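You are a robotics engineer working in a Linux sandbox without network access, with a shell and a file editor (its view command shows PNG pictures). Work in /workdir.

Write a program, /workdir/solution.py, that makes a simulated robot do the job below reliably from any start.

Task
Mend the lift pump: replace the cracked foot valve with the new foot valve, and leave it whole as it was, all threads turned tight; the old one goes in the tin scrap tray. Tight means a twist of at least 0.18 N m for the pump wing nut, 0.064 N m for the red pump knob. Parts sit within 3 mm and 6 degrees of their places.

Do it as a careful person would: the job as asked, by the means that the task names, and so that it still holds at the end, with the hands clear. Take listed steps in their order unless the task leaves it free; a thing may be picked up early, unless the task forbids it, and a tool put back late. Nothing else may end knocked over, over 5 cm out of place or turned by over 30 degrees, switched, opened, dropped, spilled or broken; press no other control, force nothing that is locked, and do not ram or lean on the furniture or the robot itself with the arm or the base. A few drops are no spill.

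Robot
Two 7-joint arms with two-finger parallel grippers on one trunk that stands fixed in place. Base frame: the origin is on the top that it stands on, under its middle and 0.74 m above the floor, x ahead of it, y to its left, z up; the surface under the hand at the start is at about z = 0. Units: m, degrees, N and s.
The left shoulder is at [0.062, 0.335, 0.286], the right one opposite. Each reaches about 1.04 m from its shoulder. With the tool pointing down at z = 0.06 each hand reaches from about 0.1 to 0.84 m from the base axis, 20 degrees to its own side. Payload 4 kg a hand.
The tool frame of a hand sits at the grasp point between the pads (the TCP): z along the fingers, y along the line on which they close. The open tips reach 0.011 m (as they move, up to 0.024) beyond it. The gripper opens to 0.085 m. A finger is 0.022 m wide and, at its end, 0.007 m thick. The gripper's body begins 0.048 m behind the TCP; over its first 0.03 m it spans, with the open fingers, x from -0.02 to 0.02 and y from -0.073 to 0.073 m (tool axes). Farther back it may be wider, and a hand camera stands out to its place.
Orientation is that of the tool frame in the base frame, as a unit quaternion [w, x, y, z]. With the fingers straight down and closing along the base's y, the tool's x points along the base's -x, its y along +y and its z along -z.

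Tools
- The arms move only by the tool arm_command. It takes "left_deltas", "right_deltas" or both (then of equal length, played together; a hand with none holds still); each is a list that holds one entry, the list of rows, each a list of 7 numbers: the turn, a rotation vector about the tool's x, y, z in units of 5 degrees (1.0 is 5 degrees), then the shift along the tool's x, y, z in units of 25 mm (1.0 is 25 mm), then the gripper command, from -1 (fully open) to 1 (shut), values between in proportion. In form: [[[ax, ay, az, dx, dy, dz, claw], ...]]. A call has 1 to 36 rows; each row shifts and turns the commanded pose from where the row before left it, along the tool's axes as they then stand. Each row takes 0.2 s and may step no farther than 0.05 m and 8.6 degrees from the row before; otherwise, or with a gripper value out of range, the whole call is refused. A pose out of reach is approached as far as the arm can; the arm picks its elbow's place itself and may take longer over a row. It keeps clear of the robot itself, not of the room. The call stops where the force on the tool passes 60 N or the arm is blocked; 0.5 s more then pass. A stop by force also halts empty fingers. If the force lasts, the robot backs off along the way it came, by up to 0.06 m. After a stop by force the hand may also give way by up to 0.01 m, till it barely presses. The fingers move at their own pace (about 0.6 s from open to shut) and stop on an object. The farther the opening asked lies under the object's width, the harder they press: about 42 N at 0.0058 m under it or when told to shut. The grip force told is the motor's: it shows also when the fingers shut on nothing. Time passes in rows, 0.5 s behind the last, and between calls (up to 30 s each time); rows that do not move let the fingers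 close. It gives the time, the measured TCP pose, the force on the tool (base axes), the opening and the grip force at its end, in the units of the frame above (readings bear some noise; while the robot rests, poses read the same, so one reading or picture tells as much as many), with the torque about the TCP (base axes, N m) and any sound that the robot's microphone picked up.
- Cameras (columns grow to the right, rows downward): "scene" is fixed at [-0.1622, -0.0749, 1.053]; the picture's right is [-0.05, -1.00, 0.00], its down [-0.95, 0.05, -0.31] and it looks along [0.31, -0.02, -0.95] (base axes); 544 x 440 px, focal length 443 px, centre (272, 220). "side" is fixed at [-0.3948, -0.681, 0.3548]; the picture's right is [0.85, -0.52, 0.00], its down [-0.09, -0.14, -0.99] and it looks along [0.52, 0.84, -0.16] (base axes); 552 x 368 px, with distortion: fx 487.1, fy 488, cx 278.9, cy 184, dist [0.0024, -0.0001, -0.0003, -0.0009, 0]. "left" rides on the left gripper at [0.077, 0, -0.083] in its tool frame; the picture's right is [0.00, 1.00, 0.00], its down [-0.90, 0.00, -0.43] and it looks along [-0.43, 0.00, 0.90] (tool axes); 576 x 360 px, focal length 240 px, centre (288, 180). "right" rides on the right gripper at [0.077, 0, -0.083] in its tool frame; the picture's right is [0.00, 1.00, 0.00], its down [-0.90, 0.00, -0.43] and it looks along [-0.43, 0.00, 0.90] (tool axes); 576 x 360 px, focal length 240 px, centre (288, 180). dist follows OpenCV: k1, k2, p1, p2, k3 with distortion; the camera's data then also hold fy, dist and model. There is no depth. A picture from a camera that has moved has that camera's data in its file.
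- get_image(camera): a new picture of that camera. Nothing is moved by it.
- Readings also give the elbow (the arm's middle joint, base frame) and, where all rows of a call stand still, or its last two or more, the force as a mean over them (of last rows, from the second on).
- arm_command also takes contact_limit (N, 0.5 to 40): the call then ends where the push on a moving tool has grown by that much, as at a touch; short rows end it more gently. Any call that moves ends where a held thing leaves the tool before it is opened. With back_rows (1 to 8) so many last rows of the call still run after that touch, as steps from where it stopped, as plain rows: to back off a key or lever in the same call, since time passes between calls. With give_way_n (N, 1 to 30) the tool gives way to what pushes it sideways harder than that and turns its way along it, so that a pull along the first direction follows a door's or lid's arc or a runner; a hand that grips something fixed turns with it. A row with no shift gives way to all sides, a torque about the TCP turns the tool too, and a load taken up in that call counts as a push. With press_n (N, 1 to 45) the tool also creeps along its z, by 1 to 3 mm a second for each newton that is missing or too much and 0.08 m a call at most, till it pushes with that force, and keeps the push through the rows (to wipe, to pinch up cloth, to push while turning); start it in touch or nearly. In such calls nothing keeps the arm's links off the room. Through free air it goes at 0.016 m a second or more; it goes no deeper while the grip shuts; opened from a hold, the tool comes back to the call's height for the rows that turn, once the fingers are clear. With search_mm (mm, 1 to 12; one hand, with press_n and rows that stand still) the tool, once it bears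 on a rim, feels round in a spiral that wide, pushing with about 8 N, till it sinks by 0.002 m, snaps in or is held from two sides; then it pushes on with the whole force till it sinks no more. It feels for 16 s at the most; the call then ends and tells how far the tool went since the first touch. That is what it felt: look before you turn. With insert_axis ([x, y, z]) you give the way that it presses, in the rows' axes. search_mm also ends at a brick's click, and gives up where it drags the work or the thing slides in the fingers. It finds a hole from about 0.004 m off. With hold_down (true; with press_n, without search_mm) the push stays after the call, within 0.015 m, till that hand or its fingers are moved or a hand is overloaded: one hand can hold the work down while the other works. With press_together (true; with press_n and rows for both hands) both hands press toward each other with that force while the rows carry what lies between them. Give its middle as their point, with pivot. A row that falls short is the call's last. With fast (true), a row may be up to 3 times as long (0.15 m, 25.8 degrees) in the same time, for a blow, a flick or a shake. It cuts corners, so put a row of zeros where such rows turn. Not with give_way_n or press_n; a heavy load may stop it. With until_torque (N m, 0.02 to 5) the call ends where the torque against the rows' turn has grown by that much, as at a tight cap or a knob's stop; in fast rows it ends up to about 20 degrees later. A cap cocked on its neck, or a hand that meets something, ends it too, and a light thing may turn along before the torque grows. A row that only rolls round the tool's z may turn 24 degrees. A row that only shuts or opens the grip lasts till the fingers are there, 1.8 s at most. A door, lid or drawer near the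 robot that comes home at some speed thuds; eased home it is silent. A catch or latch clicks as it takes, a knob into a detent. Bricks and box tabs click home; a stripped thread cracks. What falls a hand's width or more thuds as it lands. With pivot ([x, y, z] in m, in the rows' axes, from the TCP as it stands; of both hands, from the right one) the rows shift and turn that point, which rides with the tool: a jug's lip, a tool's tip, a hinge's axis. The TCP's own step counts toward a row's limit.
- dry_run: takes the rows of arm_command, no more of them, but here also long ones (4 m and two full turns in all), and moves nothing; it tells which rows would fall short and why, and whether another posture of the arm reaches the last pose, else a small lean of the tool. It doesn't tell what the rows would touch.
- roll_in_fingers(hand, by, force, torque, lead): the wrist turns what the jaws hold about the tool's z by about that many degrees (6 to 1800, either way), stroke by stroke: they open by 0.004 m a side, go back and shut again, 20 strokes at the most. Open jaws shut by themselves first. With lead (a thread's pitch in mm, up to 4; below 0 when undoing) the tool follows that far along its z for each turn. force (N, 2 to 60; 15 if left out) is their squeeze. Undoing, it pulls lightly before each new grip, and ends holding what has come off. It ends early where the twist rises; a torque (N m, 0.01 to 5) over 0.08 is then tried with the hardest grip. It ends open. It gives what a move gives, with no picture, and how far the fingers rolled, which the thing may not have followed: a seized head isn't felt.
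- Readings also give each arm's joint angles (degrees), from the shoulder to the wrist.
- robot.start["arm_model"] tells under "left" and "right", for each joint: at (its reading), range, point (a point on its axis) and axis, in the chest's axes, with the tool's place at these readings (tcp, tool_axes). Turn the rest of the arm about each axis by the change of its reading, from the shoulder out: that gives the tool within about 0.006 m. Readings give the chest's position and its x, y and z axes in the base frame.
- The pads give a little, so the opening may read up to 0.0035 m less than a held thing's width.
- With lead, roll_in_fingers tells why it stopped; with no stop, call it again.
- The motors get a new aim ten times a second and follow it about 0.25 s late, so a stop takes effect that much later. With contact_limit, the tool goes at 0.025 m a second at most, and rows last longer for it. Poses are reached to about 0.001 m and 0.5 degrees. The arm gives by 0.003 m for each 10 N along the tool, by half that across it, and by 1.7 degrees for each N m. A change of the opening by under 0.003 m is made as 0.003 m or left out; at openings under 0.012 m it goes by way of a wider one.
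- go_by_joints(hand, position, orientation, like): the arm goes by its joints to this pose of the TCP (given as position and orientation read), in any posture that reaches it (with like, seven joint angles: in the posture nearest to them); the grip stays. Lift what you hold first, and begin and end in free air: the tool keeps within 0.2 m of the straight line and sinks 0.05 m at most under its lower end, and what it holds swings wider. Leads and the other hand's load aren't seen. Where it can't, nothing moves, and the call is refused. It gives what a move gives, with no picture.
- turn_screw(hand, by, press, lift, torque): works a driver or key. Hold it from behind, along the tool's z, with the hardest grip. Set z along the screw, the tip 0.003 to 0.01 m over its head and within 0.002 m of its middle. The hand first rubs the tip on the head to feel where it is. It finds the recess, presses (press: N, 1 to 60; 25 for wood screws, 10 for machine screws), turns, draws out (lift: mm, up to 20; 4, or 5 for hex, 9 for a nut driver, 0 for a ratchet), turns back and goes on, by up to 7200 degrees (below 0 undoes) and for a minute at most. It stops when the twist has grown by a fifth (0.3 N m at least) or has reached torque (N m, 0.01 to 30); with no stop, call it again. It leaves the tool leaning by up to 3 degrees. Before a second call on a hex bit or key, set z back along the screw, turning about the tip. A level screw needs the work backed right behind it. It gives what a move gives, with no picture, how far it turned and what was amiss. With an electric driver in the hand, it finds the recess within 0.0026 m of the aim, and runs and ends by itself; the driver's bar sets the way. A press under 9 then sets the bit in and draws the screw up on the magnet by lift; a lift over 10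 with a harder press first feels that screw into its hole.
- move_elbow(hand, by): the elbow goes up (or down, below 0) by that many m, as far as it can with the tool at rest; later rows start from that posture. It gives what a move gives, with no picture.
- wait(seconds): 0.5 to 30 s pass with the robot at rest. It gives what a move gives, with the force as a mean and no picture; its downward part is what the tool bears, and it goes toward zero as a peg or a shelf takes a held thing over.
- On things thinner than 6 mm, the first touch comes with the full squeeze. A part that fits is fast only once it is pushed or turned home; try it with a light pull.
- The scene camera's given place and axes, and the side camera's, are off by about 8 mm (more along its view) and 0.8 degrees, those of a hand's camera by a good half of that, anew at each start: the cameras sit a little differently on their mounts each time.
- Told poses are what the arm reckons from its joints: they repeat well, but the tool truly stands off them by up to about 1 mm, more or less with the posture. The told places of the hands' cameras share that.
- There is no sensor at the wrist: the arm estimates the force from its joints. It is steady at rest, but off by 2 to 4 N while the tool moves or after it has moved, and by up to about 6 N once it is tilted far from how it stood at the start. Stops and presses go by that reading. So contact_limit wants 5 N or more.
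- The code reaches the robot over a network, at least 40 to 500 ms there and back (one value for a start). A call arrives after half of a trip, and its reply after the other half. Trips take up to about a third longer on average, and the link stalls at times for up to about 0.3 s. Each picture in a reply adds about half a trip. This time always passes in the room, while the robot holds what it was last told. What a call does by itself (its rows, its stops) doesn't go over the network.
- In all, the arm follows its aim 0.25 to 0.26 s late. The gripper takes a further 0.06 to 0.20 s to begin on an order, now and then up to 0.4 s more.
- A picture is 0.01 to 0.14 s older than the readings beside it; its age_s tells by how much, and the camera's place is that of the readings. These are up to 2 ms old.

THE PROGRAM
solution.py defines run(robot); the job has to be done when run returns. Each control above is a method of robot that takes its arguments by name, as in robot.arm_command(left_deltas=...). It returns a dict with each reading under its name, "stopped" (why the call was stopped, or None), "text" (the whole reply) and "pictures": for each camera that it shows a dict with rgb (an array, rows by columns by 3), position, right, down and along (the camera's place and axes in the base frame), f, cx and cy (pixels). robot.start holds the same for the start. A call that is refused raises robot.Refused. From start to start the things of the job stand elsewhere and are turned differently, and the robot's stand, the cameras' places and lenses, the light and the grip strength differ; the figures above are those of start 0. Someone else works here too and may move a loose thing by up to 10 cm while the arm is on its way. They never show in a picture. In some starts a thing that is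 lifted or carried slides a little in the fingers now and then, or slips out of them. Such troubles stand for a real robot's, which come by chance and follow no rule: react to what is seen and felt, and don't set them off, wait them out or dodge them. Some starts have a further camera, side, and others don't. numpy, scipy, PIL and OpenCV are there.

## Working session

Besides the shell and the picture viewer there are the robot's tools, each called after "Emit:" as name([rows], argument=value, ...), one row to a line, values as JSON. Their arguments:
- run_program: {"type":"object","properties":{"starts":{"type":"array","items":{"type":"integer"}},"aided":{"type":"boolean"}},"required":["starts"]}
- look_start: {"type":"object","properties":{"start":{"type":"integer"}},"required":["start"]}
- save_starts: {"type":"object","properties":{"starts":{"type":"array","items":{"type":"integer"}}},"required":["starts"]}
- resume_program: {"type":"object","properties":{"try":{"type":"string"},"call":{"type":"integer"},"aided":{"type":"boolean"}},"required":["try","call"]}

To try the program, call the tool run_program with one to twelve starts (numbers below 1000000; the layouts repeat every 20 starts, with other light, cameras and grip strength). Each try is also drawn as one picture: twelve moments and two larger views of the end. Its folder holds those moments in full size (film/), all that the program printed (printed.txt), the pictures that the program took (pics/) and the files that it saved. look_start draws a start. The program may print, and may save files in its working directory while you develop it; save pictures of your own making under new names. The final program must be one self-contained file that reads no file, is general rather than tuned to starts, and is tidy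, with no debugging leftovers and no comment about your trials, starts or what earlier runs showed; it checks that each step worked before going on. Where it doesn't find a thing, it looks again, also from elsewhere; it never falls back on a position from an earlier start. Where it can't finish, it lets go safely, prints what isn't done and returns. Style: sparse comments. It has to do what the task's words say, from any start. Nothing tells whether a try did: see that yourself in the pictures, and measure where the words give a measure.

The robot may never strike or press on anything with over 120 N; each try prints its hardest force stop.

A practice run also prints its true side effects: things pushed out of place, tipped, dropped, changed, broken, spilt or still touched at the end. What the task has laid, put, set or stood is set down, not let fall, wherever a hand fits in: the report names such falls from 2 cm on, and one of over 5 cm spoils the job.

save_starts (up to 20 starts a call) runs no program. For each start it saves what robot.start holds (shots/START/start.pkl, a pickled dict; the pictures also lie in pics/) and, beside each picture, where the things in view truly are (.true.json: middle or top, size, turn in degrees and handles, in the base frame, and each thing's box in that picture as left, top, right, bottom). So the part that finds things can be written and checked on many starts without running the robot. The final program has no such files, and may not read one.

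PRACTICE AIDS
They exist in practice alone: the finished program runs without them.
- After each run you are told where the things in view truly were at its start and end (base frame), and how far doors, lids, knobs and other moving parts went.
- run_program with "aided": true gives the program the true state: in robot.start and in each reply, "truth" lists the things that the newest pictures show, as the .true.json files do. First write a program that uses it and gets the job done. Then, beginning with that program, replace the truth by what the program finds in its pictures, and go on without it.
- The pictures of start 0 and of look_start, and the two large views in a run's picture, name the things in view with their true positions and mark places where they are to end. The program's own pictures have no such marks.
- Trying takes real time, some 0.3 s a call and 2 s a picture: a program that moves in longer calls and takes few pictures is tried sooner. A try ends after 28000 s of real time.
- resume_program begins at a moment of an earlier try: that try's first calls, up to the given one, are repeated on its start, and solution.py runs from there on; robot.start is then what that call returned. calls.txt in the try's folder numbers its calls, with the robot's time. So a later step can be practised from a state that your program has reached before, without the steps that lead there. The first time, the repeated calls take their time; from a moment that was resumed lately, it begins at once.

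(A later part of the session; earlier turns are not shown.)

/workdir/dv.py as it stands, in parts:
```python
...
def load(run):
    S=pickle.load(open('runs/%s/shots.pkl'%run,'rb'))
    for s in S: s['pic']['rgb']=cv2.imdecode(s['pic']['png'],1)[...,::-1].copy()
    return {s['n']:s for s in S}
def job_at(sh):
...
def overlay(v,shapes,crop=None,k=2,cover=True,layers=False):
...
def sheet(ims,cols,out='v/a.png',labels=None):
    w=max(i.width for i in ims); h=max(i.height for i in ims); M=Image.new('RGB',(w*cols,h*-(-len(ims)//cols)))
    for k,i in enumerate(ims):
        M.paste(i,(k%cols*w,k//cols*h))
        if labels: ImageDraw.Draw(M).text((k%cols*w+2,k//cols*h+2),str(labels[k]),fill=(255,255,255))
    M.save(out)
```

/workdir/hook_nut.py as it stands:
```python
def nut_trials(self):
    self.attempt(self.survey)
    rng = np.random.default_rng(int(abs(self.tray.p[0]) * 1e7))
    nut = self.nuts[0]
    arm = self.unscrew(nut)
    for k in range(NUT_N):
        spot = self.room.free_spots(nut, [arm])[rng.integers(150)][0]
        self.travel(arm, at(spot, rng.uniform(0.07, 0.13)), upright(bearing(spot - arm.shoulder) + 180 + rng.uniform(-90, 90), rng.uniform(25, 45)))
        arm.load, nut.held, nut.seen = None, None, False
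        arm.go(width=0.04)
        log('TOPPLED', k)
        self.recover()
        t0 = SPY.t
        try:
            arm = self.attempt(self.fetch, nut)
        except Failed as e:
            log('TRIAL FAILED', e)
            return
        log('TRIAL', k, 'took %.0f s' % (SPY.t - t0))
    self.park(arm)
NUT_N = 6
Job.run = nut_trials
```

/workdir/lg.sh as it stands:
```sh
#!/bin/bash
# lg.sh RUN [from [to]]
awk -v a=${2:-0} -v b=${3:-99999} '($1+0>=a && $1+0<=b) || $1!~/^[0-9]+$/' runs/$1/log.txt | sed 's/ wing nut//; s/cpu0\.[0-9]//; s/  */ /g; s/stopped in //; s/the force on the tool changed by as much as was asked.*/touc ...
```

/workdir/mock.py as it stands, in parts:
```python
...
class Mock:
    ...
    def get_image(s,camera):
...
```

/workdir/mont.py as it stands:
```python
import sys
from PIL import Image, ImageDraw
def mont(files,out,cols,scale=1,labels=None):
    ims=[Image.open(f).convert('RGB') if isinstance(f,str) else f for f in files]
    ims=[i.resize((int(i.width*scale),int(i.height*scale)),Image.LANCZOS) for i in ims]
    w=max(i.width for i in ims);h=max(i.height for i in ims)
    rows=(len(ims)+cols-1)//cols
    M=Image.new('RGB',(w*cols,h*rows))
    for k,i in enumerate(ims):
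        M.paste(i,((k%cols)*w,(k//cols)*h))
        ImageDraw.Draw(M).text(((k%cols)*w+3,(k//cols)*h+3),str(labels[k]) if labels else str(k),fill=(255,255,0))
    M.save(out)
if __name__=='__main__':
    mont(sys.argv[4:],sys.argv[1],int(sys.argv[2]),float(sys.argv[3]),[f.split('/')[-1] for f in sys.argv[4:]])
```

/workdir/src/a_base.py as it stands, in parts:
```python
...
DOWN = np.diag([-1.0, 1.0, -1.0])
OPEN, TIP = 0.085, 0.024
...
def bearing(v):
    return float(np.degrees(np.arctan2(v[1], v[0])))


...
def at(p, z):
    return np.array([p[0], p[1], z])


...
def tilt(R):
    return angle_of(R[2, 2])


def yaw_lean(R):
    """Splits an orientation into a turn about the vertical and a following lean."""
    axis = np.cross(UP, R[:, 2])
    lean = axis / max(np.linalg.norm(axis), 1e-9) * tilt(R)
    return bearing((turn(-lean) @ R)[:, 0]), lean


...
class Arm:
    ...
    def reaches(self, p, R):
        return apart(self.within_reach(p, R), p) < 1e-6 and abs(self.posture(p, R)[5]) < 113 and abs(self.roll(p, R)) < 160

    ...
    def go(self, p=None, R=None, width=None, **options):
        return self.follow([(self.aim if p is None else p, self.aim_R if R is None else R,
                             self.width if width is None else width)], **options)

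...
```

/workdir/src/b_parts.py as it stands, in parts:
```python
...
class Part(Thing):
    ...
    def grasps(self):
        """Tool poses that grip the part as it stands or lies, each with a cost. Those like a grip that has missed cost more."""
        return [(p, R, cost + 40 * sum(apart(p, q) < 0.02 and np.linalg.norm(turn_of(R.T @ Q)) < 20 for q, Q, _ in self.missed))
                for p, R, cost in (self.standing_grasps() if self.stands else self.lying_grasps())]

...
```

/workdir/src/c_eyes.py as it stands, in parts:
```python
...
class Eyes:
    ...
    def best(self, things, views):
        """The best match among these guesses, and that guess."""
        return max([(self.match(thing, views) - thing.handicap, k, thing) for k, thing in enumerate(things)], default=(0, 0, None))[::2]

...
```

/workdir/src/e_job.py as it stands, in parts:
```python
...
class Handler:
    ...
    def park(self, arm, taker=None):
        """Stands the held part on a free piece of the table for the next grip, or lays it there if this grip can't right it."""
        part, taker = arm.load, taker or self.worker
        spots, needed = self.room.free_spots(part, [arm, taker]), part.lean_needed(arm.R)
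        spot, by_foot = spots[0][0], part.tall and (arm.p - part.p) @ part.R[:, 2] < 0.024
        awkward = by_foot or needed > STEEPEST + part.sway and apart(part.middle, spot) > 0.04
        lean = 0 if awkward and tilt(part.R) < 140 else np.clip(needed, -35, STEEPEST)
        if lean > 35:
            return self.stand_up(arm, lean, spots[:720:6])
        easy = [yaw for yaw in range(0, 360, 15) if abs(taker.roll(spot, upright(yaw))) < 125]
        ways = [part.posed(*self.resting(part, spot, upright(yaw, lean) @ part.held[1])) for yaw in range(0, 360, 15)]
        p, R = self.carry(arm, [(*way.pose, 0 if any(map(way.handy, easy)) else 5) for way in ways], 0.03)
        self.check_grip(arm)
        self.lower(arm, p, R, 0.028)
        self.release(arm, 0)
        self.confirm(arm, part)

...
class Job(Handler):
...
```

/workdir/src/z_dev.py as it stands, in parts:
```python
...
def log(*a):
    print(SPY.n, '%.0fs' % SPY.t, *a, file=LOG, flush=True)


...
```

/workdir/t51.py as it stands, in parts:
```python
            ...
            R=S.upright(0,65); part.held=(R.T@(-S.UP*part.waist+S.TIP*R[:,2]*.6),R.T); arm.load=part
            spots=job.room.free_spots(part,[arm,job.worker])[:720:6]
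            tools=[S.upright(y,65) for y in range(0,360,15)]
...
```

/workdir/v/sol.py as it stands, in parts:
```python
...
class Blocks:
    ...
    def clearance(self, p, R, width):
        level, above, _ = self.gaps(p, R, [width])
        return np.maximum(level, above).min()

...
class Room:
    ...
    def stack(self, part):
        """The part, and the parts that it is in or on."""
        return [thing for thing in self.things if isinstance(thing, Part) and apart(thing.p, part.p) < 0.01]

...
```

```bash
cd /workdir && export OMP_NUM_THREADS=1 OPENBLAS_NUM_THREADS=1 && for sl in ":1400:7" "::9"; do sed "s/\[:720:6\]/[$sl]/" t51.py > t54.py; echo "$sl"; time python3 t54.py; done
```

```text
:1400:7
0 bl f15 c4 | br f13 c0 | pl f56 c0 | pr f65 c0 | fl f6 c3 | fr f3 c1
1 br f26 c1 | bl f10 c7 | pr f22 c9 | pl f30 c0 | fr f4 c14 | fl f5 c3
2 br f12 c9 | bl f11 c12 | pr f29 c2 | pl f32 c0 | fr f3 c12 | fl f6 c9
3 bl f24 c1 | br f17 c0 | pl f36 c0 | pr f68 c0 | fl f12 c2 | fr f3 c1
4 br f3 c0 | bl f8 c0 | pr f34 c1 | pl f26 c0 | fr f3 c3 | fl f5 c5
5 br f12 c0 | bl f2 c17 | pr f10 c4 | pl f26 c0 | fr f-2 c7 | fl f-4 c1
6 br f22 c0 | bl f13 c0 | pr f44 c1 | pl f62 c0 | fr f5 c5 | fl f3 c14
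7 bl f19 c0 | br f13 c8 | pl f60 c2 | pr f41 c0 | fl f8 c0 | fr f8 c3
8 br f20 c1 | bl f44 c2 | pr f68 c0 | pl f25 c0 | fr f2 c9 | fl f5 c16
9 br f15 c0 | bl f4 c0 | pr f12 c1 | pl f36 c0 | fr f5 c6 | fl f5 c0
10 br f11 c6 | bl f1 c0 | pr f27 c0 | pl f62 c0 | fr f11 c14 | fl f3 c9
11 br f5 c16 | bl f4 c7 | pr f41 c0 | pl f37 c0 | fr f5 c10 | fl f-1 c6
12 br f20 c0 | bl f16 c5 | pr f21 c0 | pl f36 c0 | fr f-0 c5 | fl f1 c1
13 br f4 c3 | bl f2 c6 | pr f10 c0 | pl f29 c0 | fr f14 c53 | fl f4 c9
14 br f32 c3 | bl f22 c8 | pr f49 c0 | pl f36 c0 | fr f5 c10 | fl f6 c9
15 br f7 c0 | bl f2 c6 | pr f23 c0 | pl f28 c0 | fr f-4 c10 | fl f-2 c5
16 br f33 c3 | bl f8 c5 | pr f50 c7 | pl f27 c0 | fr f3 c9 | fl f1 c12
17 br f40 c2 | bl f10 c7 | pr f33 c3 | pl f42 c0 | fr f14 c2 | fl f-3 c1
18 br f0 c5 | bl f18 c0 | pr f56 c0 | pl f39 c1 | fr f5 c15 | fl f5 c6
19 br f21 c0 | bl f17 c0 | pr f54 c7 | pl f55 c0 | fr f14 c2 | fl f5 c1
::9
0 bl f14 c4 | br f13 c0 | pl f56 c0 | pr f65 c0 | fl f2 c7 | fr f4 c1
1 br f14 c0 | bl f7 c3 | pr f46 c8 | pl f30 c0 | fr f4 c14 | fl f5 c4
2 br f15 c4 | bl f4 c12 | pr f7 c0 | pl f32 c0 | fr f5 c20 | fl f2 c13
3 bl f15 c3 | br f17 c0 | pl f36 c0 | pr f68 c0 | fl f5 c2 | fr f7 c3
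4 br f3 c0 | bl f8 c0 | pr f26 c0 | pl f26 c0 | fr f6 c3 | fl f11 c13
5 br f27 c1 | bl f-3 c12 | pr f10 c6 | pl f26 c0 | fr f-2 c7 | fl f-2 c5
6 br f22 c0 | bl f13 c0 | pr f26 c0 | pl f62 c0 | fr f3 c1 | fl f-3 c6
7 bl f19 c0 | br f21 c14 | pl f26 c2 | pr f41 c0 | fl f8 c0 | fr f12 c5
8 br f27 c1 | bl f22 c1 | pr f68 c0 | pl f25 c0 | fr f8 c11 | fl f6 c26
9 br f15 c0 | bl f4 c0 | pr f4 c2 | pl f36 c0 | fr f4 c2 | fl f5 c0
10 br f12 c5 | bl f1 c0 | pr f27 c0 | pl f62 c0 | fr f11 c2 | fl f4 c11
11 br f1 c14 | bl f2 c7 | pr f41 c0 | pl f37 c0 | fr f-2 c9 | fl f-3 c24
12 br f20 c0 | bl f15 c5 | pr f21 c0 | pl f36 c0 | fr f-0 c10 | fl f5 c3
13 br f4 c6 | bl f2 c5 | pr f10 c0 | pl f29 c0 | fr f11 c77 | fl f4 c9
14 br f27 c2 | bl f15 c3 | pr f49 c0 | pl f36 c0 | fr f7 c10 | fl f6 c4
15 br f7 c0 | bl f2 c7 | pr f23 c0 | pl f28 c0 | fr f-3 c10 | fl f-2 c5
16 br f31 c2 | bl f19 c17 | pr f28 c6 | pl f27 c0 | fr f4 c18 | fl f5 c1
17 br f33 c1 | bl f4 c9 | pr f68 c3 | pl f42 c0 | fr f10 c2 | fl f5 c2
18 br f-4 c4 | bl f18 c0 | pr f56 c0 | pl f45 c2 | fr f5 c15 | fl f-1 c5
19 br f27 c1 | bl f17 c0 | pr f62 c5 | pl f55 c0 | fr f12 c2 | fl f5 c1
real	1m15.929s
user	1m12.959s
sys	0m0.158s

real	1m27.023s
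user	1m24.594s
sys	0m0.134s
```

```bash
cd /workdir && sed -i 's/spots\[:720:6\]/spots[:1400:7]/' src/e_job.py && sed -i 's/\[:720:6\]/[:1400:7]/' t51.py && python3 build.py dev hook_nut.py
```

```text
(no output)
```

Emit:
run_program(starts=[13,3,2,10], aided=true)

```text
start 13: the program ran to its end; ended at 334 s after 180 calls; force stops 0; side effects: none; picture: runs/052_start13/film.png
truly, at the start (base frame, m): new foot valve middle [0.243, -0.303, 0.011], turned 83.0 degrees; pump barrel middle [0.19, 0.055, 0.075], turned -90.0 degrees; pump plunger middle [0.21, 0.055, 0.119], turned -90.0 degrees; white rod guide middle [0.21, 0.055, 0.123], turned -90.0 degrees; pump cover middle [0.21, 0.055, 0.142], turned -90.0 degrees; pump wing nut middle [0.21, 0.111, 0.153], turned -90.0 degrees; pump wing nut middle [0.21, -0.001, 0.153], turned -90.0 degrees; red pump knob middle [0.21, 0.055, 0.195], turned -90.0 degrees; tin scrap tray top [0.255, 0.273, 0.004], turned -98.0 degrees; leaflet middle [0.512, -0.072, 0.133], turned -84.0 degrees; tin scrap tray middle [0.255, 0.273, 0.012], turned -98.0 degrees
truly, at the end (base frame, m): new foot valve middle [0.243, -0.303, 0.011], turned 83.0 degrees; pump barrel middle [0.19, 0.055, 0.075], turned -90.0 degrees; pump plunger middle [0.21, 0.055, 0.119], turned -90.0 degrees; white rod guide middle [0.21, 0.055, 0.123], turned -90.0 degrees; pump cover middle [0.21, 0.055, 0.142], turned -90.0 degrees; pump wing nut middle [0.21, 0.111, 0.153], turned -90.0 degrees; pump wing nut middle [0.394, -0.024, 0.011], turned -70.0 degrees; red pump knob middle [0.21, 0.055, 0.195], turned -90.0 degrees; tin scrap tray top [0.255, 0.273, 0.004], turned -98.0 degrees; leaflet middle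 [0.512, -0.072, 0.133], turned -84.0 degrees; tin scrap tray middle [0.255, 0.273, 0.012], turned -98.0 degrees
Trying again: the fingers missed the first wing nut
Trying again: the fingers missed the first wing nut

start 3: the program ran to its end; ended at 661 s after 371 calls; force stops 0; side effects: none; picture: runs/052_start3/film.png
truly, at the start (base frame, m): new foot valve middle [0.241, 0.221, 0.011], turned 2.0 degrees; pump barrel middle [0.455, 0.11, 0.075], turned -180.0 degrees; pump plunger middle [0.455, 0.09, 0.119], turned -180.0 degrees; white rod guide middle [0.455, 0.09, 0.123], turned -180.0 degrees; pump cover middle [0.455, 0.09, 0.142], turned -180.0 degrees; pump wing nut middle [0.511, 0.09, 0.153], turned -180.0 degrees; pump wing nut middle [0.399, 0.09, 0.153], turned -180.0 degrees; red pump knob middle [0.455, 0.09, 0.195], turned -180.0 degrees; tin scrap tray top [0.675, 0.173, 0.004], turned -170.0 degrees; leaflet middle [0.525, -0.305, 0.133], turned -174.0 degrees
truly, at the end (base frame, m): new foot valve middle [0.241, 0.221, 0.011], turned 2.0 degrees; pump barrel middle [0.455, 0.11, 0.075], turned -180.0 degrees; pump plunger middle [0.455, 0.09, 0.119], turned -180.0 degrees; pump cover middle [0.455, 0.09, 0.142], turned -180.0 degrees; pump wing nut middle [0.511, 0.09, 0.153], turned -180.0 degrees; pump wing nut middle [0.455, -0.03, 0.011], turned 94.0 degrees; red pump knob middle [0.455, 0.09, 0.195], turned -180.0 degrees; tin scrap tray top [0.675, 0.173, 0.004], turned -170.0 degrees; leaflet middle [0.525, -0.305, 0.133], turned -174.0 degrees; tin scrap tray middle [0.675, 0.173, 0.012], turned -170.0 degrees

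start 2: the program ran to its end; ended at 934 s after 566 calls; force stops 0; side effects: pump cover is still touched; picture: runs/052_start2/film.png
truly, at the start (base frame, m): new foot valve middle [0.287, -0.381, 0.011], turned 31.0 degrees; pump barrel middle [0.19, 0.005, 0.075], turned -90.0 degrees; pump plunger middle [0.21, 0.005, 0.119], turned -90.0 degrees; white rod guide middle [0.21, 0.005, 0.123], turned -90.0 degrees; pump cover middle [0.21, 0.005, 0.142], turned -90.0 degrees; pump wing nut middle [0.21, 0.061, 0.153], turned -90.0 degrees; pump wing nut middle [0.21, -0.051, 0.153], turned -90.0 degrees; red pump knob middle [0.21, 0.005, 0.195], turned -90.0 degrees; tin scrap tray top [0.115, 0.208, 0.004], turned -97.0 degrees; leaflet middle [0.529, -0.124, 0.133], turned -94.0 degrees
truly, at the end (base frame, m): new foot valve middle [0.287, -0.381, 0.011], turned 31.0 degrees; pump barrel middle [0.19, 0.005, 0.075], turned -90.0 degrees; pump plunger middle [0.21, 0.005, 0.119], turned -90.0 degrees; white rod guide middle [0.21, 0.005, 0.123], turned -90.0 degrees; pump cover middle [0.21, 0.005, 0.142], turned -90.0 degrees; pump wing nut middle [0.21, 0.061, 0.153], turned -89.0 degrees; pump wing nut middle [0.292, -0.029, 0.007], turned -48.0 degrees; red pump knob middle [0.21, 0.005, 0.195], turned -90.0 degrees; tin scrap tray top [0.115, 0.208, 0.004], turned -97.0 degrees; leaflet middle [0.535, -0.127, 0.133], turned -96.0 degrees; tin scrap tray middle [0.115, 0.208, 0.012], turned -97.0 degrees
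Trying again: the fingers missed the first wing nut
Trying again: the first wing nut slipped out
Trying again: the fingers missed the first wing nut
Trying again: the fingers missed the first wing nut
Trying again: the fingers missed the first wing nut
Trying again: the first wing nut slipped out
Trying again: the first wing nut slipped out
Trying again: the fingers missed the first wing nut
Trying again: the fingers missed the first wing nut
Trying again: the fingers missed the first wing nut
Trying again: the fingers missed the first wing nut
Trying again: the fingers missed the first wing nut
Trying again: the fingers missed the first wing nut

start 10: the program ran to its end; ended at 385 s after 210 calls; force stops 0; side effects: pump nut1 is still touched; picture: runs/052_start10/film.png
truly, at the start (base frame, m): new foot valve middle [0.328, -0.032, 0.011], turned 100.0 degrees; pump barrel middle [0.355, 0.11, 0.075], turned -180.0 degrees; pump plunger middle [0.355, 0.09, 0.119], turned 180.0 degrees; white rod guide middle [0.355, 0.09, 0.123], turned 180.0 degrees; pump cover middle [0.355, 0.09, 0.142], turned -180.0 degrees; pump wing nut middle [0.411, 0.09, 0.153], turned -180.0 degrees; pump wing nut middle [0.299, 0.09, 0.153], turned -180.0 degrees; red pump knob middle [0.355, 0.09, 0.195], turned 180.0 degrees; tin scrap tray top [0.563, 0.173, 0.004], turned -161.0 degrees; leaflet middle [0.409, -0.248, 0.133], turned -170.0 degrees
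truly, at the end (base frame, m): new foot valve middle [0.328, -0.032, 0.011], turned 100.0 degrees; pump barrel middle [0.355, 0.11, 0.075], turned -180.0 degrees; pump plunger middle [0.355, 0.09, 0.119], turned 180.0 degrees; white rod guide middle [0.355, 0.09, 0.123], turned 180.0 degrees; pump cover middle [0.355, 0.09, 0.142], turned 180.0 degrees; pump wing nut middle [0.411, 0.09, 0.153], turned -180.0 degrees; pump wing nut middle [0.224, -0.002, 0.107], turned 101.0 degrees; red pump knob middle [0.355, 0.09, 0.195], turned 180.0 degrees; tin scrap tray top [0.563, 0.173, 0.004], turned -161.0 degrees; leaflet middle [0.409, -0.248, 0.133], turned -170.0 degrees; tin scrap tray middle [0.563, 0.173, 0.012], turned -161.0 degrees
Trying again: the fingers missed the first wing nut
~~~^^
  File "solution.py", line 1725, in nut_trials
    self.travel(arm, at(spot, rng.uniform(0.07, 0.13)), upright(bearing(spot - arm.shoulder) + 180 + rng.uniform(-90, 90), rng.uniform(25, 45)))
    ~~~~~~~~~~~^^^^^^^^^^^^^^^^^^^^^^^^^^^^^^^^^^^^^^^^^^^^^^^^^^^^^^^^^^^^^^^^^^^^^^^^^^^^^^^^^^^^^^^^^^^^^^^^^^^^^^^^^^^^^^^^^^^^^^^^^^^^^^^^^
  File "solution.py", line 917, in travel
    raise Retry('the way was blocked: ' + why)
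<run_path>.Retry: the way was blocked: stopped in row 26 (right hand): the arm was blocked (upper arm on something outside); the commanded pose is now the measured one
```

```bash
cd /workdir; for r in 13 3 10; do echo "=== $r"; W=150 ./lg.sh 052_start$r | grep -E "TOPPLED|TRIAL|examine|grip|lower|stop:|RAISED|stand_up" | grep -vE "touch$|start_thread|fasten" | awk '/TOPPLED/{f=1} f' | sed 's/first //; s/ERR \[[^]]*\]//' | head -70; done
```

```text
=== 13
39 93s TOPPLED 0
58 123s examine 1.0 [245.8 171.3 22. ] y54 t177  dy78.8 (true y-25 t180) | r g55.9 F[ 2 -2 -1] 
61 129s grip RAISED Retry the fingers missed the first
76 155s examine 1.0 [145.9 185.9 22.4] y72 t176  dy86.7 (true y-15 t180) | r g55.9 F[ 0 1 -2] 
79 161s grip RAISED Retry the fingers missed the first
97 188s examine 1.0 [139.1 156.8 7.7] y-148 t90  dy-15.6 (true y48 t90) | r g56.4 F[ 0 -1 0] 
100 194s grip [139.1 156.8 7.7] y-148 t90  dy-15.6 (true y48 t90) | r g37.3 F[1 0 2] 
108 212s check_grip [ 359.2 -362.6 53.6] y-11 t25  dy-6.5 (true y176 t24) | r g36.8 F[ 0 -2 -4] 
110 216s lower -0.0004 [ 358.6 -361.7 2.8] y-2 t25  dy1.7 (true y176 t24) | r g3.7 F[ 0 0 -2] 
127 240s stand_up [ 348.4 -339.9 0. ] y-67 t0  dy0.4 (true y113 t0) | r g85.1 F[ 0 -1 0] cpu3.0
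130 249s examine 1.0 [ 348.1 -340. 0. ] y-67 t0  dy0.3 (true y113 t0) | r g34.5 F[ 0 -1 0] 
133 254s grip [ 348.1 -340. 0. ] y-67 t0  dy0.3 (true y113 t0) | r g14.7 F[ 1 -1 0] 
135 257s TRIAL 0 took 160 s
139 268s TOPPLED 1
157 299s examine 1.0 [313.6 158.1 0. ] y-82 t0  dy0.1 (true y-82 t0) | r g34.5 F[ 0 -1 -1] 
160 304s grip [313.6 158.1 0. ] y-82 t0  dy0.1 (true y-82 t0) | r g14.7 F[ 0 -1 1] 
162 307s TRIAL 1 took 34 s
165 311s TOPPLED 2
180 334s TRIAL FAILED no hand gets there
=== 3
40 92s TOPPLED 0
58 122s examine 1.0 [536.4 237.7 0. ] y-25 t0  dy-0.4 (true y155 t0) | l g34.4 F[ 0 0 -2] 
61 127s grip [536.4 237.7 0. ] y-25 t0  dy-0.4 (true y155 t0) | l g14.8 F[0 1 0] 
63 130s TRIAL 0 took 33 s
67 138s TOPPLED 1
154 312s examine 1.0 [537.9 223.4 10.7] y134 t61 | l g56.4 F[ 1 1 -1] 
157 318s grip [537.9 223.4 10.7] y134 t61 | l g14.8 F[ 1 1 -1] 
165 330s check_grip [426.2 -44.6 50.3] y-154 t0  dy-0.3 (true y26 t119) | l g14.8 F[ 3 5 -3] 
167 334s lower 0.0147 [425.5 -44.4 14.8] y-153 t0  dy1.2 (true y26 t119) | l g14.8 F[ 1 6 -1] 
184 358s stand_up [399.4 -59.1 0. ] y-148 t0  dy0.2 (true y-148 t0) | l g85.2 F[-1 -1 -1] cpu3.2
187 364s examine 1.0 [399.2 -59.5 0. ] y-148 t0  dy-0.0 (true y-148 t0) | l g33.6 F[ 0 0 -1] 
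190 369s grip [399.2 -59.5 0. ] y-148 t0  dy-0.0 (true y-148 t0) | l g14.8 F[ 0 -1 0] 
192 371s TRIAL 1 took 229 s
195 377s TOPPLED 2
214 409s examine 1.0 [298.9 20.3 -0. ] y-26 t0  dy-0.8 (true y-25 t0) | l g34.0 F[ 0 1 -1] 
217 415s grip [298.9 20.3 -0. ] y-26 t0  dy-0.8 (true y-25 t0) | l g14.8 F[0 0 0] 
219 417s TRIAL 2 took 36 s
222 422s TOPPLED 3
240 453s examine 1.0 [496.2 236. 12.1] y-134 t120  dy0.1 (true y46 t117) | l g56.0 F[-2 0 1] 
243 459s grip [496.2 236. 12.1] y-134 t120  dy0.1 (true y46 t117) | l g10.4 F[1 1 4] 
251 472s check_grip [419.3 -49.3 51.8] y-71 t27  dy-13.6 (true y123 t21) | l g10.0 F[ 3 5 -3] 
253 475s lower 0.0118 [421.3 -46.6 15.2] y-61 t27  dy-3.8 (true y123 t21) | l g10.0 F[ 3 6 -1] 
270 500s stand_up [431.1 -43.8 0. ] y-46 t0  dy-0.2 (true y134 t0) | l g85.2 F[-1 -1 -2] cpu3.5
273 507s examine 1.0 [431.7 -43.9 0. ] y-46 t0  dy-0.1 (true y134 t0) | l g34.4 F[ 0 1 -2] 
276 513s grip [431.7 -43.9 0. ] y-46 t0  dy-0.1 (true y134 t0) | l g14.8 F[ 0 0 -2] 
278 515s TRIAL 3 took 89 s
281 522s TOPPLED 4
299 548s examine 1.0 [424. 242.3 0. ] y-52 t0  dy0.7 (true y127 t0) | l g34.4 F[0 0 0] 
302 554s grip [424. 242.3 0. ] y-52 t0  dy0.7 (true y127 t0) | l g14.8 F[1 0 0] 
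304 556s TRIAL 4 took 30 s
307 564s TOPPLED 5
325 590s examine 1.0 [433.1 -66.5 7.8] y-82 t91  dy-16.4 (true y-66 t90) | l g56.0 F[ 1 -1 0] 
328 595s grip [433.1 -66.5 7.8] y-82 t91  dy-16.4 (true y-66 t90) | l g37.2 F[1 0 0] 
336 610s check_grip [423. -46.8 53.8] y100 t26  dy-4.6 (true y105 t25) | l g37.2 F[ 2 5 -2] 
338 614s lower 0.0013 [422.4 -45.9 4.6] y102 t26  dy-3.2 (true y105 t25) | l g3.6 F[ 4 7 -1] 
355 639s stand_up [405. -57. 0.] y-148 t0  dy1.1 (true y31 t0) | l g85.2 F[ 0 0 -1] cpu3.3
358 644s examine 1.0 [404.8 -57.6 0. ] y-148 t0  dy1.4 (true y31 t0) | l g34.0 F[ 0 0 -2] 
361 649s grip [404.8 -57.6 0. ] y-148 t0  dy1.4 (true y31 t0) | l g14.8 F[-1 0 0] 
363 651s TRIAL 5 took 83 s
366 654s check_grip [456. -30.8 29.4] y-95 t0  dy-4.2 (true y89 t0) | l g14.8 F[ 1 -1 -1] 
368 658s lower -0.001 [454.9 -28.9 -1. ] y-90 t0  dy0.9 (true y89 t0) | l g14.8 F[0 0 0] 
371 660s examine 1.0 [456.6 -29.1 0. ] y-85 t0  dy0.6 (true y94 t0) | l g34.0 F[ 0 -2 -2] 
=== 10
43 105s TOPPLED 0
62 138s examine 1.0 [606. -28.5 5.4] y174 t43  dy0.1 (true y174 t43) | r g55.9 F[ 2 0 -2] 
65 144s grip RAISED Retry the fingers missed the first
83 172s examine 1.0 [603.9 -27.4 0. ] y-18 t0  dy1.0 (true y161 t0) | r g33.4 F[0 0 1] 
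86 178s grip [603.9 -27.4 0. ] y-18 t0  dy1.0 (true y161 t0) | r g14.8 F[1 0 0] 
88 180s TRIAL 0 took 70 s
92 189s TOPPLED 1
111 222s examine 1.0 [181.1 102. 9.2] y122 t94  dy23.0 (true y99 t90) | r g55.9 F[ 2 -1 0] 
114 229s grip [181.1 102. 9.2] y122 t94  dy23.0 (true y99 t90) | r g37.2 F[0 1 5] 
119 238s check_grip [422.9 -32.3 36. ] y-91 t57  dy6.8 (true y-98 t53) | r g37.2 F[ 0 0 -1] 
121 242s lower 0.0009 [423.6 -32.7 7.3] y-85 t57  dy13.1 (true y-98 t53) | r g37.2 F[1 0 1] 
138 266s examine 1.0 [410.6 -35.6 8.6] y-127 t92  dy-18.0 (true y-109 t90) | r g56.2 F[2 0 0] 
141 273s grip [410.6 -35.6 8.6] y-127 t92  dy-18.0 (true y-109 t90) | r g37.2 F[0 0 5] 
149 284s check_grip [237.7 -31.3 54.8] y-123 t27  dy-1.9 (true y-121 t25) | r g37.2 F[ 2 0 -1] 
151 288s lower 0.0031 [239. -31.9 6.5] y-125 t27  dy-4.5 (true y-121 t25) | r g37.2 F[ 2 0 -1] 
173 321s stand_up [247. -32.1 0. ] y-122 t0  dy0.1 (true y-122 t0) | r g85.1 F[2 1 0] cpu3.5
176 328s examine 1.0 [247.2 -31.7 0. ] y-122 t0  dy-0.3 (true y-122 t0) | r g33.4 F[1 0 0] 
179 334s grip [247.2 -31.7 0. ] y-122 t0  dy-0.3 (true y-122 t0) | r g14.8 F[1 0 0] 
181 337s TRIAL 1 took 143 s
185 344s TOPPLED 2
203 370s examine 1.0 [495.3 46.1 0. ] y-60 t0  dy0.6 (true y-61 t0) | r g34.6 F[ 1 0 -1] 
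206 376s grip [495.3 46.1 0. ] y-60 t0  dy0.6 (true y-61 t0) | r g14.8 F[ 1 2 -1] 
208 378s TRIAL 2 took 30 s
210 385s stop: row 26 (right): the arm was blocked (upper arm on something outside)
```

```bash
cd /workdir && for r in 2; do echo "=== $r"; W=170 ./lg.sh 052_start$r | grep -E "TOPPLED|TRIAL|examine|grip|lower|stop:|RAISED|stand_up|MOVED" | grep -vE "start_thread|fasten" | awk '/TOPPLED/{f=1} f' | sed 's/first //' | head -110; done
```

```text
=== 2
40 87s TOPPLED 0
72 139s examine 1.0 [401.7 119.6 12.8] y121 t122 ERR [-0.3 0.5 -0. ] dy-0.8 (true y122 t117) | l g56.5 F[ 0 -3 0] 
75 145s grip RAISED Retry the fingers missed the first
98 187s examine 1.0 [392.6 121.8 9.6] y47 t95 ERR [0.7 0.6 1.6] dy-23.2 (true y70 t90) | r g56.1 F[ 0 0 -1] 
101 192s grip [392.6 121.8 9.6] y47 t95 ERR [0.7 0.6 1.6] dy-23.2 (true y70 t90) | r g37.2 F[-1 2 4] 
106 198s check_grip [335.5 13.9 35.7] y-48 t57 ERR [ 1.9 0.9 -0.3] dy-11.9 (true y-36 t52) | r g37.2 F[ 1 -1 -1] 
108 201s stop: row 1 (right): the held thing left the tool
108 201s lower RAISED Retry the slipped out
126 228s examine 1.0 [337.7 41.8 12.3] y167 t120 ERR [ 0.7 1.1 -0.2] dy0.4 (true y167 t117) | r g56.1 F[-1 0 0] 
129 234s grip [337.7 41.8 12.3] y167 t120 ERR [ 0.7 1.1 -0.2] dy0.4 (true y167 t117) | r g10.7 F[-1 0 8] 
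136 243s check_grip [417.7 144.1 54.1] y45 t27 ERR [-5.9 -8.4 11.9] dy9.7 (true y35 t23) | r g10.7 F[2 0 0] 
138 246s stop: row 1 (right): touch
138 246s lower 0.011 [417.6 143.8 14.4] y45 t27 ERR [ -5.9 -8.8 -27.8] dy9.6 (true y35 t23) | r g10.7 F[0 2 4] 
154 266s stand_up [425.9 144.7 0. ] y-143 t0 ERR [ 1.9 -0.3 0. ] dy0.7 (true y36 t0) | r g85.3 F[-1 0 1] cpu3.1
157 273s examine 1.0 [425.6 144.4 0. ] y-143 t0 ERR [ 1.6 -0.6 0. ] dy0.9 (true y36 t0) | r g33.6 F[1 1 0] 
160 278s grip [425.6 144.4 0. ] y-143 t0 ERR [ 1.6 -0.6 0. ] dy0.9 (true y36 t0) | r g14.7 F[1 1 2] 
162 280s TRIAL 0 took 189 s
165 283s TOPPLED 1
183 309s examine 1.0 [405.7 111.2 0. ] y-175 t0 ERR [0.7 0.2 0. ] dy0.0 (true y5 t0) | r g34.4 F[1 0 1] 
186 314s grip [405.7 111.2 0. ] y-175 t0 ERR [0.7 0.2 0. ] dy0.0 (true y5 t0) | r g14.7 F[2 2 1] 
188 316s TRIAL 1 took 29 s
192 324s TOPPLED 2
210 348s examine 1.0 [3.095e+02 1.000e-01 9.700e+00] y-58 t97 ERR [0.9 1.5 1.4] dy22.3 (true y100 t90) | r g56.1 F[1 0 2] 
212 352s stop: row 2 (right): touch
212 352s grip RAISED Retry the fingers missed the first
230 378s examine 1.0 [3.089e+02 1.000e-01 1.000e+01] y-57 t97 ERR [0.4 1.3 1.5] dy23.2 (true y100 t90) | r g56.5 F[0 2 0] 
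232 384s stop: row 3 (right): touch
232 384s grip RAISED Retry the fingers missed the first
250 411s examine 1.0 [ 3.097e+02 -1.000e-01 1.000e+01] y-57 t97 ERR [1.1 1.3 1.7] dy23.3 (true y100 t90) | r g56.5 F[-1 0 1] 
252 415s stop: row 2 (right): touch
252 415s grip RAISED Retry the fingers missed the first
270 438s examine 1.0 [ 3.079e+02 -2.000e-01 9.000e+00] y-59 t95 ERR [-0.8 1.4 1. ] dy20.6 (true y100 t90) | r g56.5 F[ 1 -1 1] 
273 446s grip [ 3.079e+02 -2.000e-01 9.000e+00] y-59 t95 ERR [-0.8 1.4 1. ] dy20.6 (true y100 t90) | r g17.2 F[ 1 6 10] 
280 454s check_grip [234. 155.4 55.7] y-72 t55 ERR [-1. -0.6 -9.1] dy-44.8 (true y153 t55) | r g14.5 F[ 1 -1 1] 
282 457s lower -0.005 [234.8 155.1 1.3] y-72 t55 ERR [ -0.3 -0.9 -63.5] dy-44.8 (true y153 t55) | r g14.5 F[2 1 4] 
292 468s MOVED? leaflet [0.529, -0.124, 0.133] -94.0 0 [0.535, -0.127, 0.133] -96.0 0
298 477s stand_up [242. 153.9 5.2] y-18 t44 ERR [2.1 0.4 0.2] dy-7.7 (true y170 t43) | r g85.3 F[0 1 2] cpu3.9
301 481s examine 1.0 [241.4 153.7 5.2] y-15 t44 ERR [1.6 0.4 0.2] dy-5.3 (true y170 t43) | r g56.5 F[1 0 1] 
304 489s grip [241.4 153.7 5.2] y-15 t44 ERR [1.6 0.4 0.2] dy-5.3 (true y170 t43) | r g14.5 F[2 0 2] 
312 502s check_grip [329.9 7.4 50.4] y136 t0 ERR [-0.1 2.4 0.4] dy-0.3 (true y-44 t1) | r g14.5 F[0 2 1] 
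314 505s stop: row 1 (right): touch
314 505s lower 0.0007 [331. 5.1 0.6] y139 t0 ERR [ 1. 0.1 -49.4] dy2.7 (true y-44 t1) | r g14.5 F[1 2 3] 
331 526s stand_up [332.2 4.1 0. ] y-41 t0 ERR [ 1.2 1.1 -0. ] dy0.3 (true y-41 t0) | r g85.3 F[0 2 0] cpu3.6
334 531s examine 1.0 [332.4 4.2 0. ] y-41 t0 ERR [ 1.4 1.2 -0. ] dy0.2 (true y-41 t0) | r g34.4 F[1 2 1] 
337 536s grip [332.4 4.2 0. ] y-41 t0 ERR [ 1.4 1.2 -0. ] dy0.2 (true y-41 t0) | r g14.7 F[0 0 2] 
339 537s TRIAL 2 took 210 s
342 542s TOPPLED 3
360 567s examine 1.0 [362.4 60.9 12. ] y-166 t119 ERR [ 1.1 0.2 -0.4] dy-0.0 (true y14 t117) | r g56.1 F[0 0 1] 
363 572s grip [362.4 60.9 12. ] y-166 t119 ERR [ 1.1 0.2 -0.4] dy-0.0 (true y14 t117) | r g10.7 F[3 4 7] 
370 583s check_grip [417.4 144.2 54.2] y45 t27 ERR [-6. -8.3 12. ] dy11.4 (true y-146 t25) | r g10.7 F[ 0 2 -1] 
372 586s stop: row 1 (right): touch
372 586s lower RAISED Retry the slipped out
374 589s stand_up RAISED Retry the slipped out
392 612s examine 1.0 [437.2 138.9 8.5] y5 t93 ERR [1.7 0.9 1. ] dy-21.3 (true y-154 t90) | r g56.1 F[2 2 0] 
395 617s grip [437.2 138.9 8.5] y5 t93 ERR [1.7 0.9 1. ] dy-21.3 (true y-154 t90) | r g37.2 F[2 1 6] 
400 622s check_grip [335.7 13.4 36.7] y-49 t57 ERR [ 2.1 0.4 -0.3] dy-12.4 (true y143 t54) | r g37.2 F[ 1 0 -1] 
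402 625s stop: row 1 (right): touch
402 625s lower -0.0009 [335.4 12.8 5.5] y-49 t57 ERR [ 1.8 -0.2 -31.5] dy-12.4 (true y143 t54) | r g37.2 F[2 1 2] 
423 662s examine 1.0 [325.5 3.9 11.7] y-23 t116 ERR [ 1. -0.3 -0.2] dy-2.3 (true y159 t117) | l g56.5 F[-1 1 0] 
426 670s grip [325.5 3.9 11.7] y-23 t116 ERR [ 1. -0.3 -0.2] dy-2.3 (true y159 t117) | l g38.0 F[-1 2 2] 
430 674s stop: row 4 (left): the held thing left the tool
430 674s stand_up RAISED Retry the slipped out
448 703s examine 1.0 [298.6 -19.7 7.6] y-60 t90 ERR [-0.7 1.1 0.6] dy-11.6 (true y-48 t90) | l g56.5 F[0 0 0] 
450 712s stop: row 5 (left): touch
450 712s grip RAISED Retry the fingers missed the first
472 748s examine 1.0 [299.9 -20.4 8.4] y-62 t93 ERR [0.3 0.7 0.9] dy-14.5 (true y-48 t90) | r g56.1 F[2 2 3] 
474 757s stop: row 5 (right): touch
474 757s grip RAISED Retry the fingers missed the first
496 797s examine 1.0 [298.2 -19.9 7.9] y-58 t92 ERR [-1. 0.8 0.6] dy-10.2 (true y-48 t90) | l g56.5 F[0 0 0] 
498 806s stop: row 5 (left): touch
498 806s grip RAISED Retry the fingers missed the first
520 842s examine 1.0 [300. -20.3 7.7] y-62 t91 ERR [0.4 0.7 0.6] dy-13.9 (true y-48 t90) | r g56.1 F[0 1 0] 
522 851s stop: row 5 (right): touch
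522 851s grip RAISED Retry the fingers missed the first
544 890s examine 1.0 [298.4 -19.7 7.6] y-60 t89 ERR [-0.8 0.9 0.8] dy-12.2 (true y-48 t90) | l g56.5 F[ 1 -1 0] 
546 900s stop: row 5 (left): touch
546 900s grip RAISED Retry the fingers missed the first
564 927s examine 1.0 [297.6 -19.4 8. ] y-58 t92 ERR [-1.6 1.3 0.6] dy-10.4 (true y-48 t90) | l g56.5 F[ 1 -1 0] 
566 934s stop: row 4 (left): touch
566 934s grip RAISED Retry the fingers missed the first
566 934s TRIAL FAILED it went wrong too often
```

```bash
cd /workdir && export OMP_NUM_THREADS=1 OPENBLAS_NUM_THREADS=1 && cat > t55.py <<'E'
from dv import *
np.set_printoptions(precision=3,suppress=True)
S=load('052_start2'); ims=[]
for n in (210,230,250,270,448,472,496,520):
    job,v=job_at(S[n]); nut=job.nuts[0]; arm=job.active; nut.seen=True
    blocks=job.room.blocks(job.room.stack(nut))
    print(n,arm.side,'yaw %.0f lean %.0f'%(arm.yaw,tilt(arm.R@DOWN)),'axis',round(bearing(nut.R[:,2])),arm.p,'missed',len(nut.missed))
    p=nut.middle-TIP*arm.R[:,2]; print('   free',blocks.clearance(p,arm.R,.056))
    ims.append(overlay(v,[],None,k=1,cover=False))
    if n in(210,448):
        L=sorted([(round(c),round(1000*blocks.clearance(p,R,.056)),round(yaw_lean(R@DOWN)[0]),round(tilt(R@DOWN)),[a.side[0] for a in job.arms if a.reaches(p,R)]) for p,R,c in nut.grasps()])
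        print(L[:8]); print([l for l in L if l[1]>3][:6])
sheet(ims,3)
E
python3 t55.py
```

```text
210 right yaw -166 lean 5 axis -166 [ 0.294 -0.003  0.108] missed 0
   free 0.0054803794836657815
[(0, -45, 14, 5, ['r', 'l']), (8, -49, 22, 5, ['r', 'l']), (8, -43, 6, 5, ['r', 'l']), (30, 2, -166, 5, ['r', 'l']), (38, 2, -174, 5, ['r', 'l']), (38, 2, -158, 5, ['r', 'l']), (60, -57, 14, 36, ['r', 'l']), (63, -39, 14, 25, ['r', 'l'])]
[(137, 9, 14, 36, ['r', 'l']), (142, 4, 24, 36, ['r', 'l']), (142, 15, 4, 36, ['r', 'l']), (143, 5, -166, 0, ['r', 'l']), (148, 8, -176, 0, ['r', 'l']), (151, 4, -20, 25, ['r', 'l'])]
230 right yaw -167 lean 5 axis -167 [ 0.294 -0.004  0.161] missed 1
   free 0.003605494446210805
250 right yaw -166 lean 5 axis -166 [ 0.294 -0.003  0.109] missed 2
   free 0.004531291931535869
270 right yaw 14 lean 25 axis -166 [ 0.303 -0.001  0.138] missed 3
   free 0.008921279061565618
448 left yaw 40 lean 0 axis -132 [ 0.289 -0.031  0.215] missed 0
   free -0.007431474894932311
[(0, -16, 48, 0, ['l']), (8, -18, 56, 0, ['l']), (8, -12, 40, 0, ['l']), (30, -16, -132, 0, ['r', 'l']), (38, -18, -124, 0, ['r', 'l']), (38, -12, -140, 0, ['r', 'l']), (60, -41, 48, 36, ['l']), (60, -32, 48, 25, ['l'])]
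[(155, 4, 14, 36, ['r', 'l']), (166, 10, 3, 36, ['r', 'l']), (172, 6, -177, 0, ['r', 'l']), (190, 7, -177, 12, ['r', 'l']), (210, 8, -177, 25, ['r', 'l'])]
472 right yaw -141 lean 0 axis -133 [ 0.289 -0.031  0.215] missed 1
   free -0.00709787172644284
496 left yaw 38 lean 0 axis -134 [ 0.291 -0.03   0.214] missed 2
   free -0.007315430188803805
520 right yaw -140 lean 0 axis -132 [ 0.29  -0.03   0.215] missed 3
   free -0.007457783934381413
```

View /workdir/v/a.png

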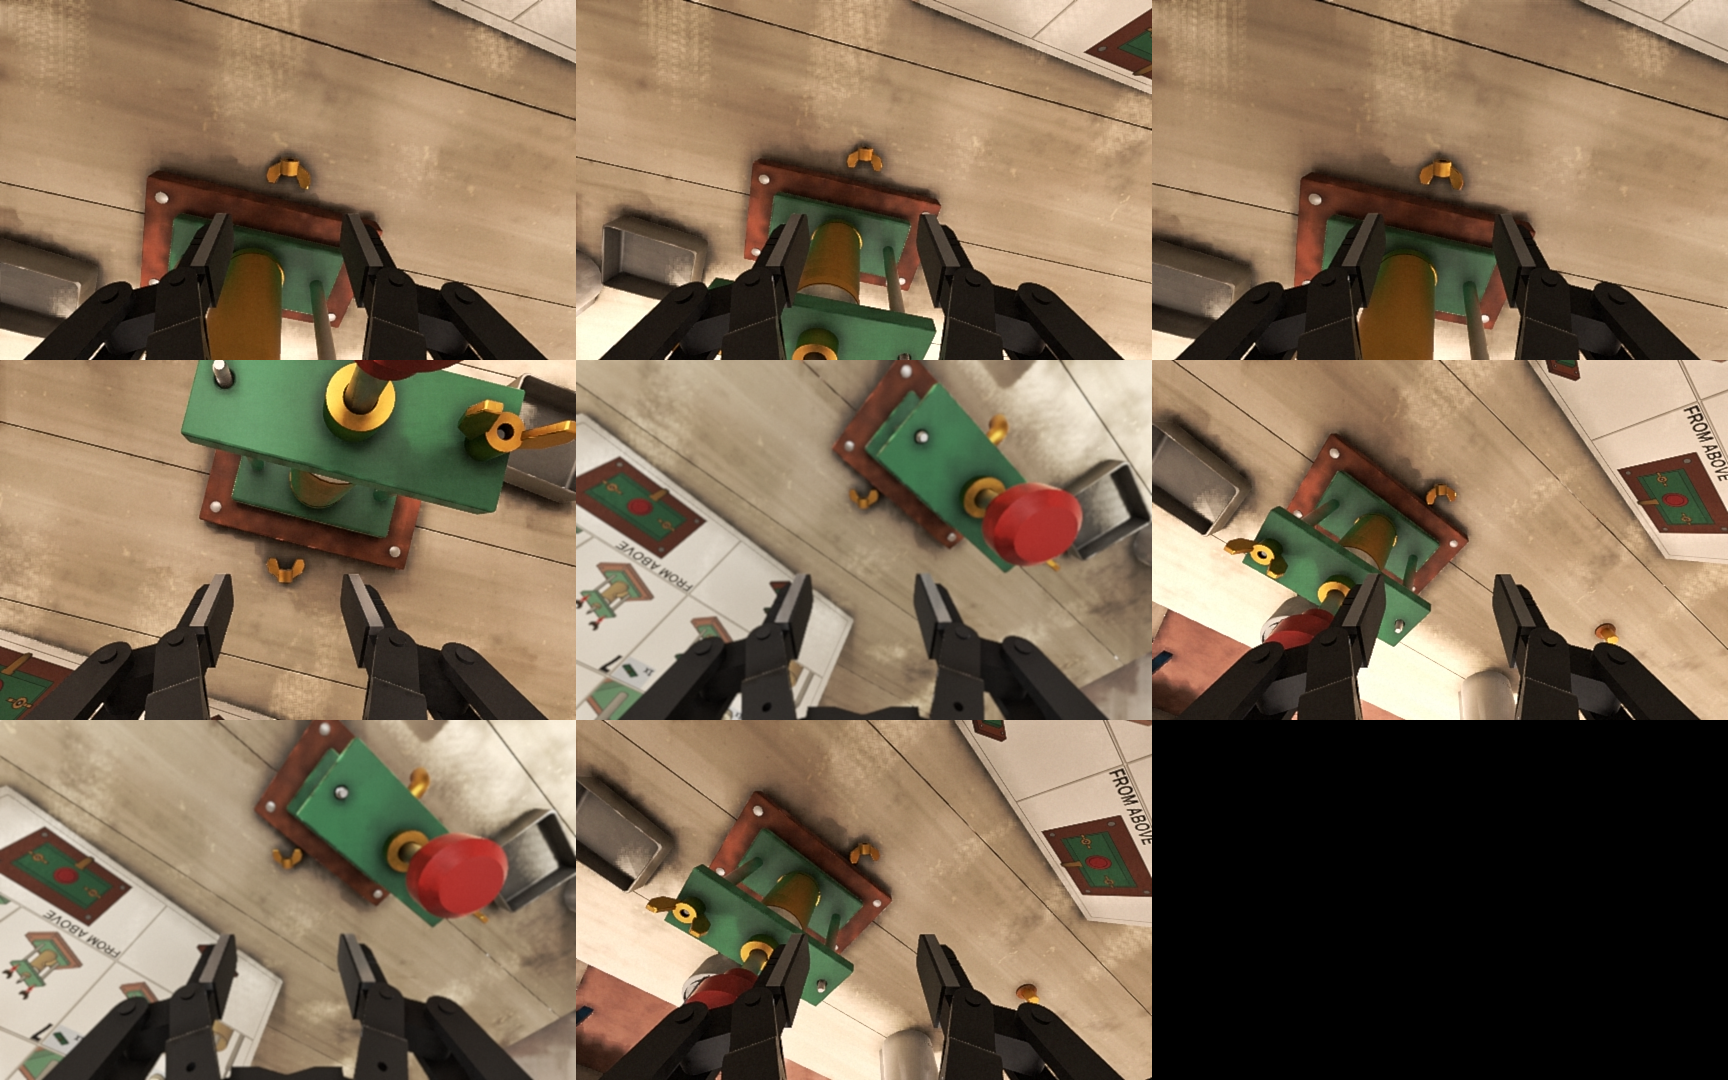

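```bash
cd /workdir && cat > hook_x.py <<'E'
def x(self):
    arm, nut = self.active, self.nuts[0]
    nut.seen = True
    _, p, R = self.best([arm], nut.grasps(), nut.opening, [nut], brush=0.015)
    arm.go(at(p, 0.108), R)
    why = arm.go(p, contact_limit=8)
    log(why, p, arm.p, arm.force, SPY.reply[arm.side + '_ft_torque'], tilt(R @ DOWN), nut.lowest)
    print(SPY.reply['text'][:900])
    self.robot.get_image(camera='scene'); self.robot.get_image(camera=arm.side)
Job.run = x
E
python3 build.py resume 052_start2 0:210 hook_x.py
```

```text
resume at call 210
```

Emit:
resume_program(try="052_start2", call=210, aided=true)

```text
start 2: the program ran to its end; ended at 352 s after 4 calls; force stops 0; side effects: pump cover is still touched; picture: runs/053_start2/film.png
truly, at the start (base frame, m): new foot valve middle [0.287, -0.381, 0.011], turned 31.0 degrees; pump barrel middle [0.19, 0.005, 0.075], turned -90.0 degrees; pump plunger middle [0.21, 0.005, 0.119], turned -90.0 degrees; white rod guide middle [0.21, 0.005, 0.123], turned -90.0 degrees; pump cover middle [0.21, 0.005, 0.142], turned -90.0 degrees; pump wing nut middle [0.21, 0.061, 0.153], turned -90.0 degrees; pump wing nut middle [0.21, -0.051, 0.153], turned -90.0 degrees; red pump knob middle [0.21, 0.005, 0.195], turned -90.0 degrees; tin scrap tray top [0.115, 0.208, 0.004], turned -97.0 degrees; leaflet middle [0.529, -0.124, 0.133], turned -94.0 degrees
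truly, at the end (base frame, m): new foot valve middle [0.287, -0.381, 0.011], turned 31.0 degrees; pump barrel middle [0.19, 0.005, 0.075], turned -90.0 degrees; pump plunger middle [0.21, 0.005, 0.119], turned -90.0 degrees; white rod guide middle [0.21, 0.005, 0.123], turned -90.0 degrees; pump cover middle [0.21, 0.005, 0.142], turned -90.0 degrees; pump wing nut middle [0.21, 0.061, 0.153], turned -90.0 degrees; pump wing nut middle [0.298, -0.004, 0.007], turned 100.0 degrees; red pump knob middle [0.21, 0.005, 0.195], turned -90.0 degrees; tin scrap tray top [0.115, 0.208, 0.004], turned -97.0 degrees; leaflet middle [0.529, -0.124, 0.133], turned -94.0 degrees; tin scrap tray middle [0.115, 0.208, 0.012], turned -97.0 degrees
time_s: 351.6
left_position: [0.4829, 0.335, 0.609]
left_orientation: [0.0, 0.843, 0.001, 0.537]
left_wrist_force: [-1.0, -0.3, 3.4]
left_ft_torque: [-0.38, 0.35, 0.19]
left_finger_gap: 0.0853
left_grasp_force: 0.0
left_joint angles: [1.3, -23.1, 1.6, 100.8, 0.2, 37.3, 0.4]
left_elbow: [-0.1049, 0.339, 0.6729]
right_position: [0.2932, -0.0033, 0.064]
right_orientation: [-0.005, 0.992, 0.123, 0.038]
right_wrist_force: [0.5, 1.4, 2.4]
right_ft_torque: [-0.35, 0.19, 0.01]
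right_finger_gap: 0.0561
right_grasp_force: 0.0
right_joint angles: [65.0, 32.1, 11.5, 117.6, -6.9, 27.7, -35.1]
right_elbow: [0.16, -0.1291, 0.642]
right joints allow a turn about the tool's z of: [200.0, -280.0]
chest position: [0.0001, 0.0001, 0.2858]
chest axes: [[1.0, 0.0, 0.0], [0.0, 1.0, 0.0], [0.0, 0.0, 1.0]]
stopped in row 2 (right hand): the force on the tool changed by as much as was asked; the commanded pose no
```

```bash
cd /workdir && ls runs/053_start2 runs/053_start2/film runs/053_start2/pics; cat runs/053_start2/log.txt
```

```text
runs/053_start2:
calls.txt
film
film.png
log.txt
pics
printed.txt
shots.pkl
snaps.pkl
solution.py

runs/053_start2/film:
00_0s.png
01_22s.png
02_42s.png
03_72s.png
04_89s.png
05_115s.png
06_139s.png
07_174s.png
08_209s.png
09_262s.png
10_309s.png
11_352s.png

runs/053_start2/pics:
248_right.json
248_right.png
251_scene.json
251_scene.png
252_right.json
252_right.png
212 352s    stop: stopped in row 2 (right hand): the force on the tool changed by as much as was asked; the commanded pose now lies on the row's line, as far along as t
212 352s stopped in row 2 (right hand): the force on the tool changed by as much as was asked; the commanded pose now lies on the row's line, as far along as the tool got [ 0.29382515 -0.00349016  0.02232447] [ 0.2932 -0.0033  0.064 ] [0.5, 1.4, 2.4] [-0.35, 0.19, 0.01] 4.724522628089594 0.0
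```

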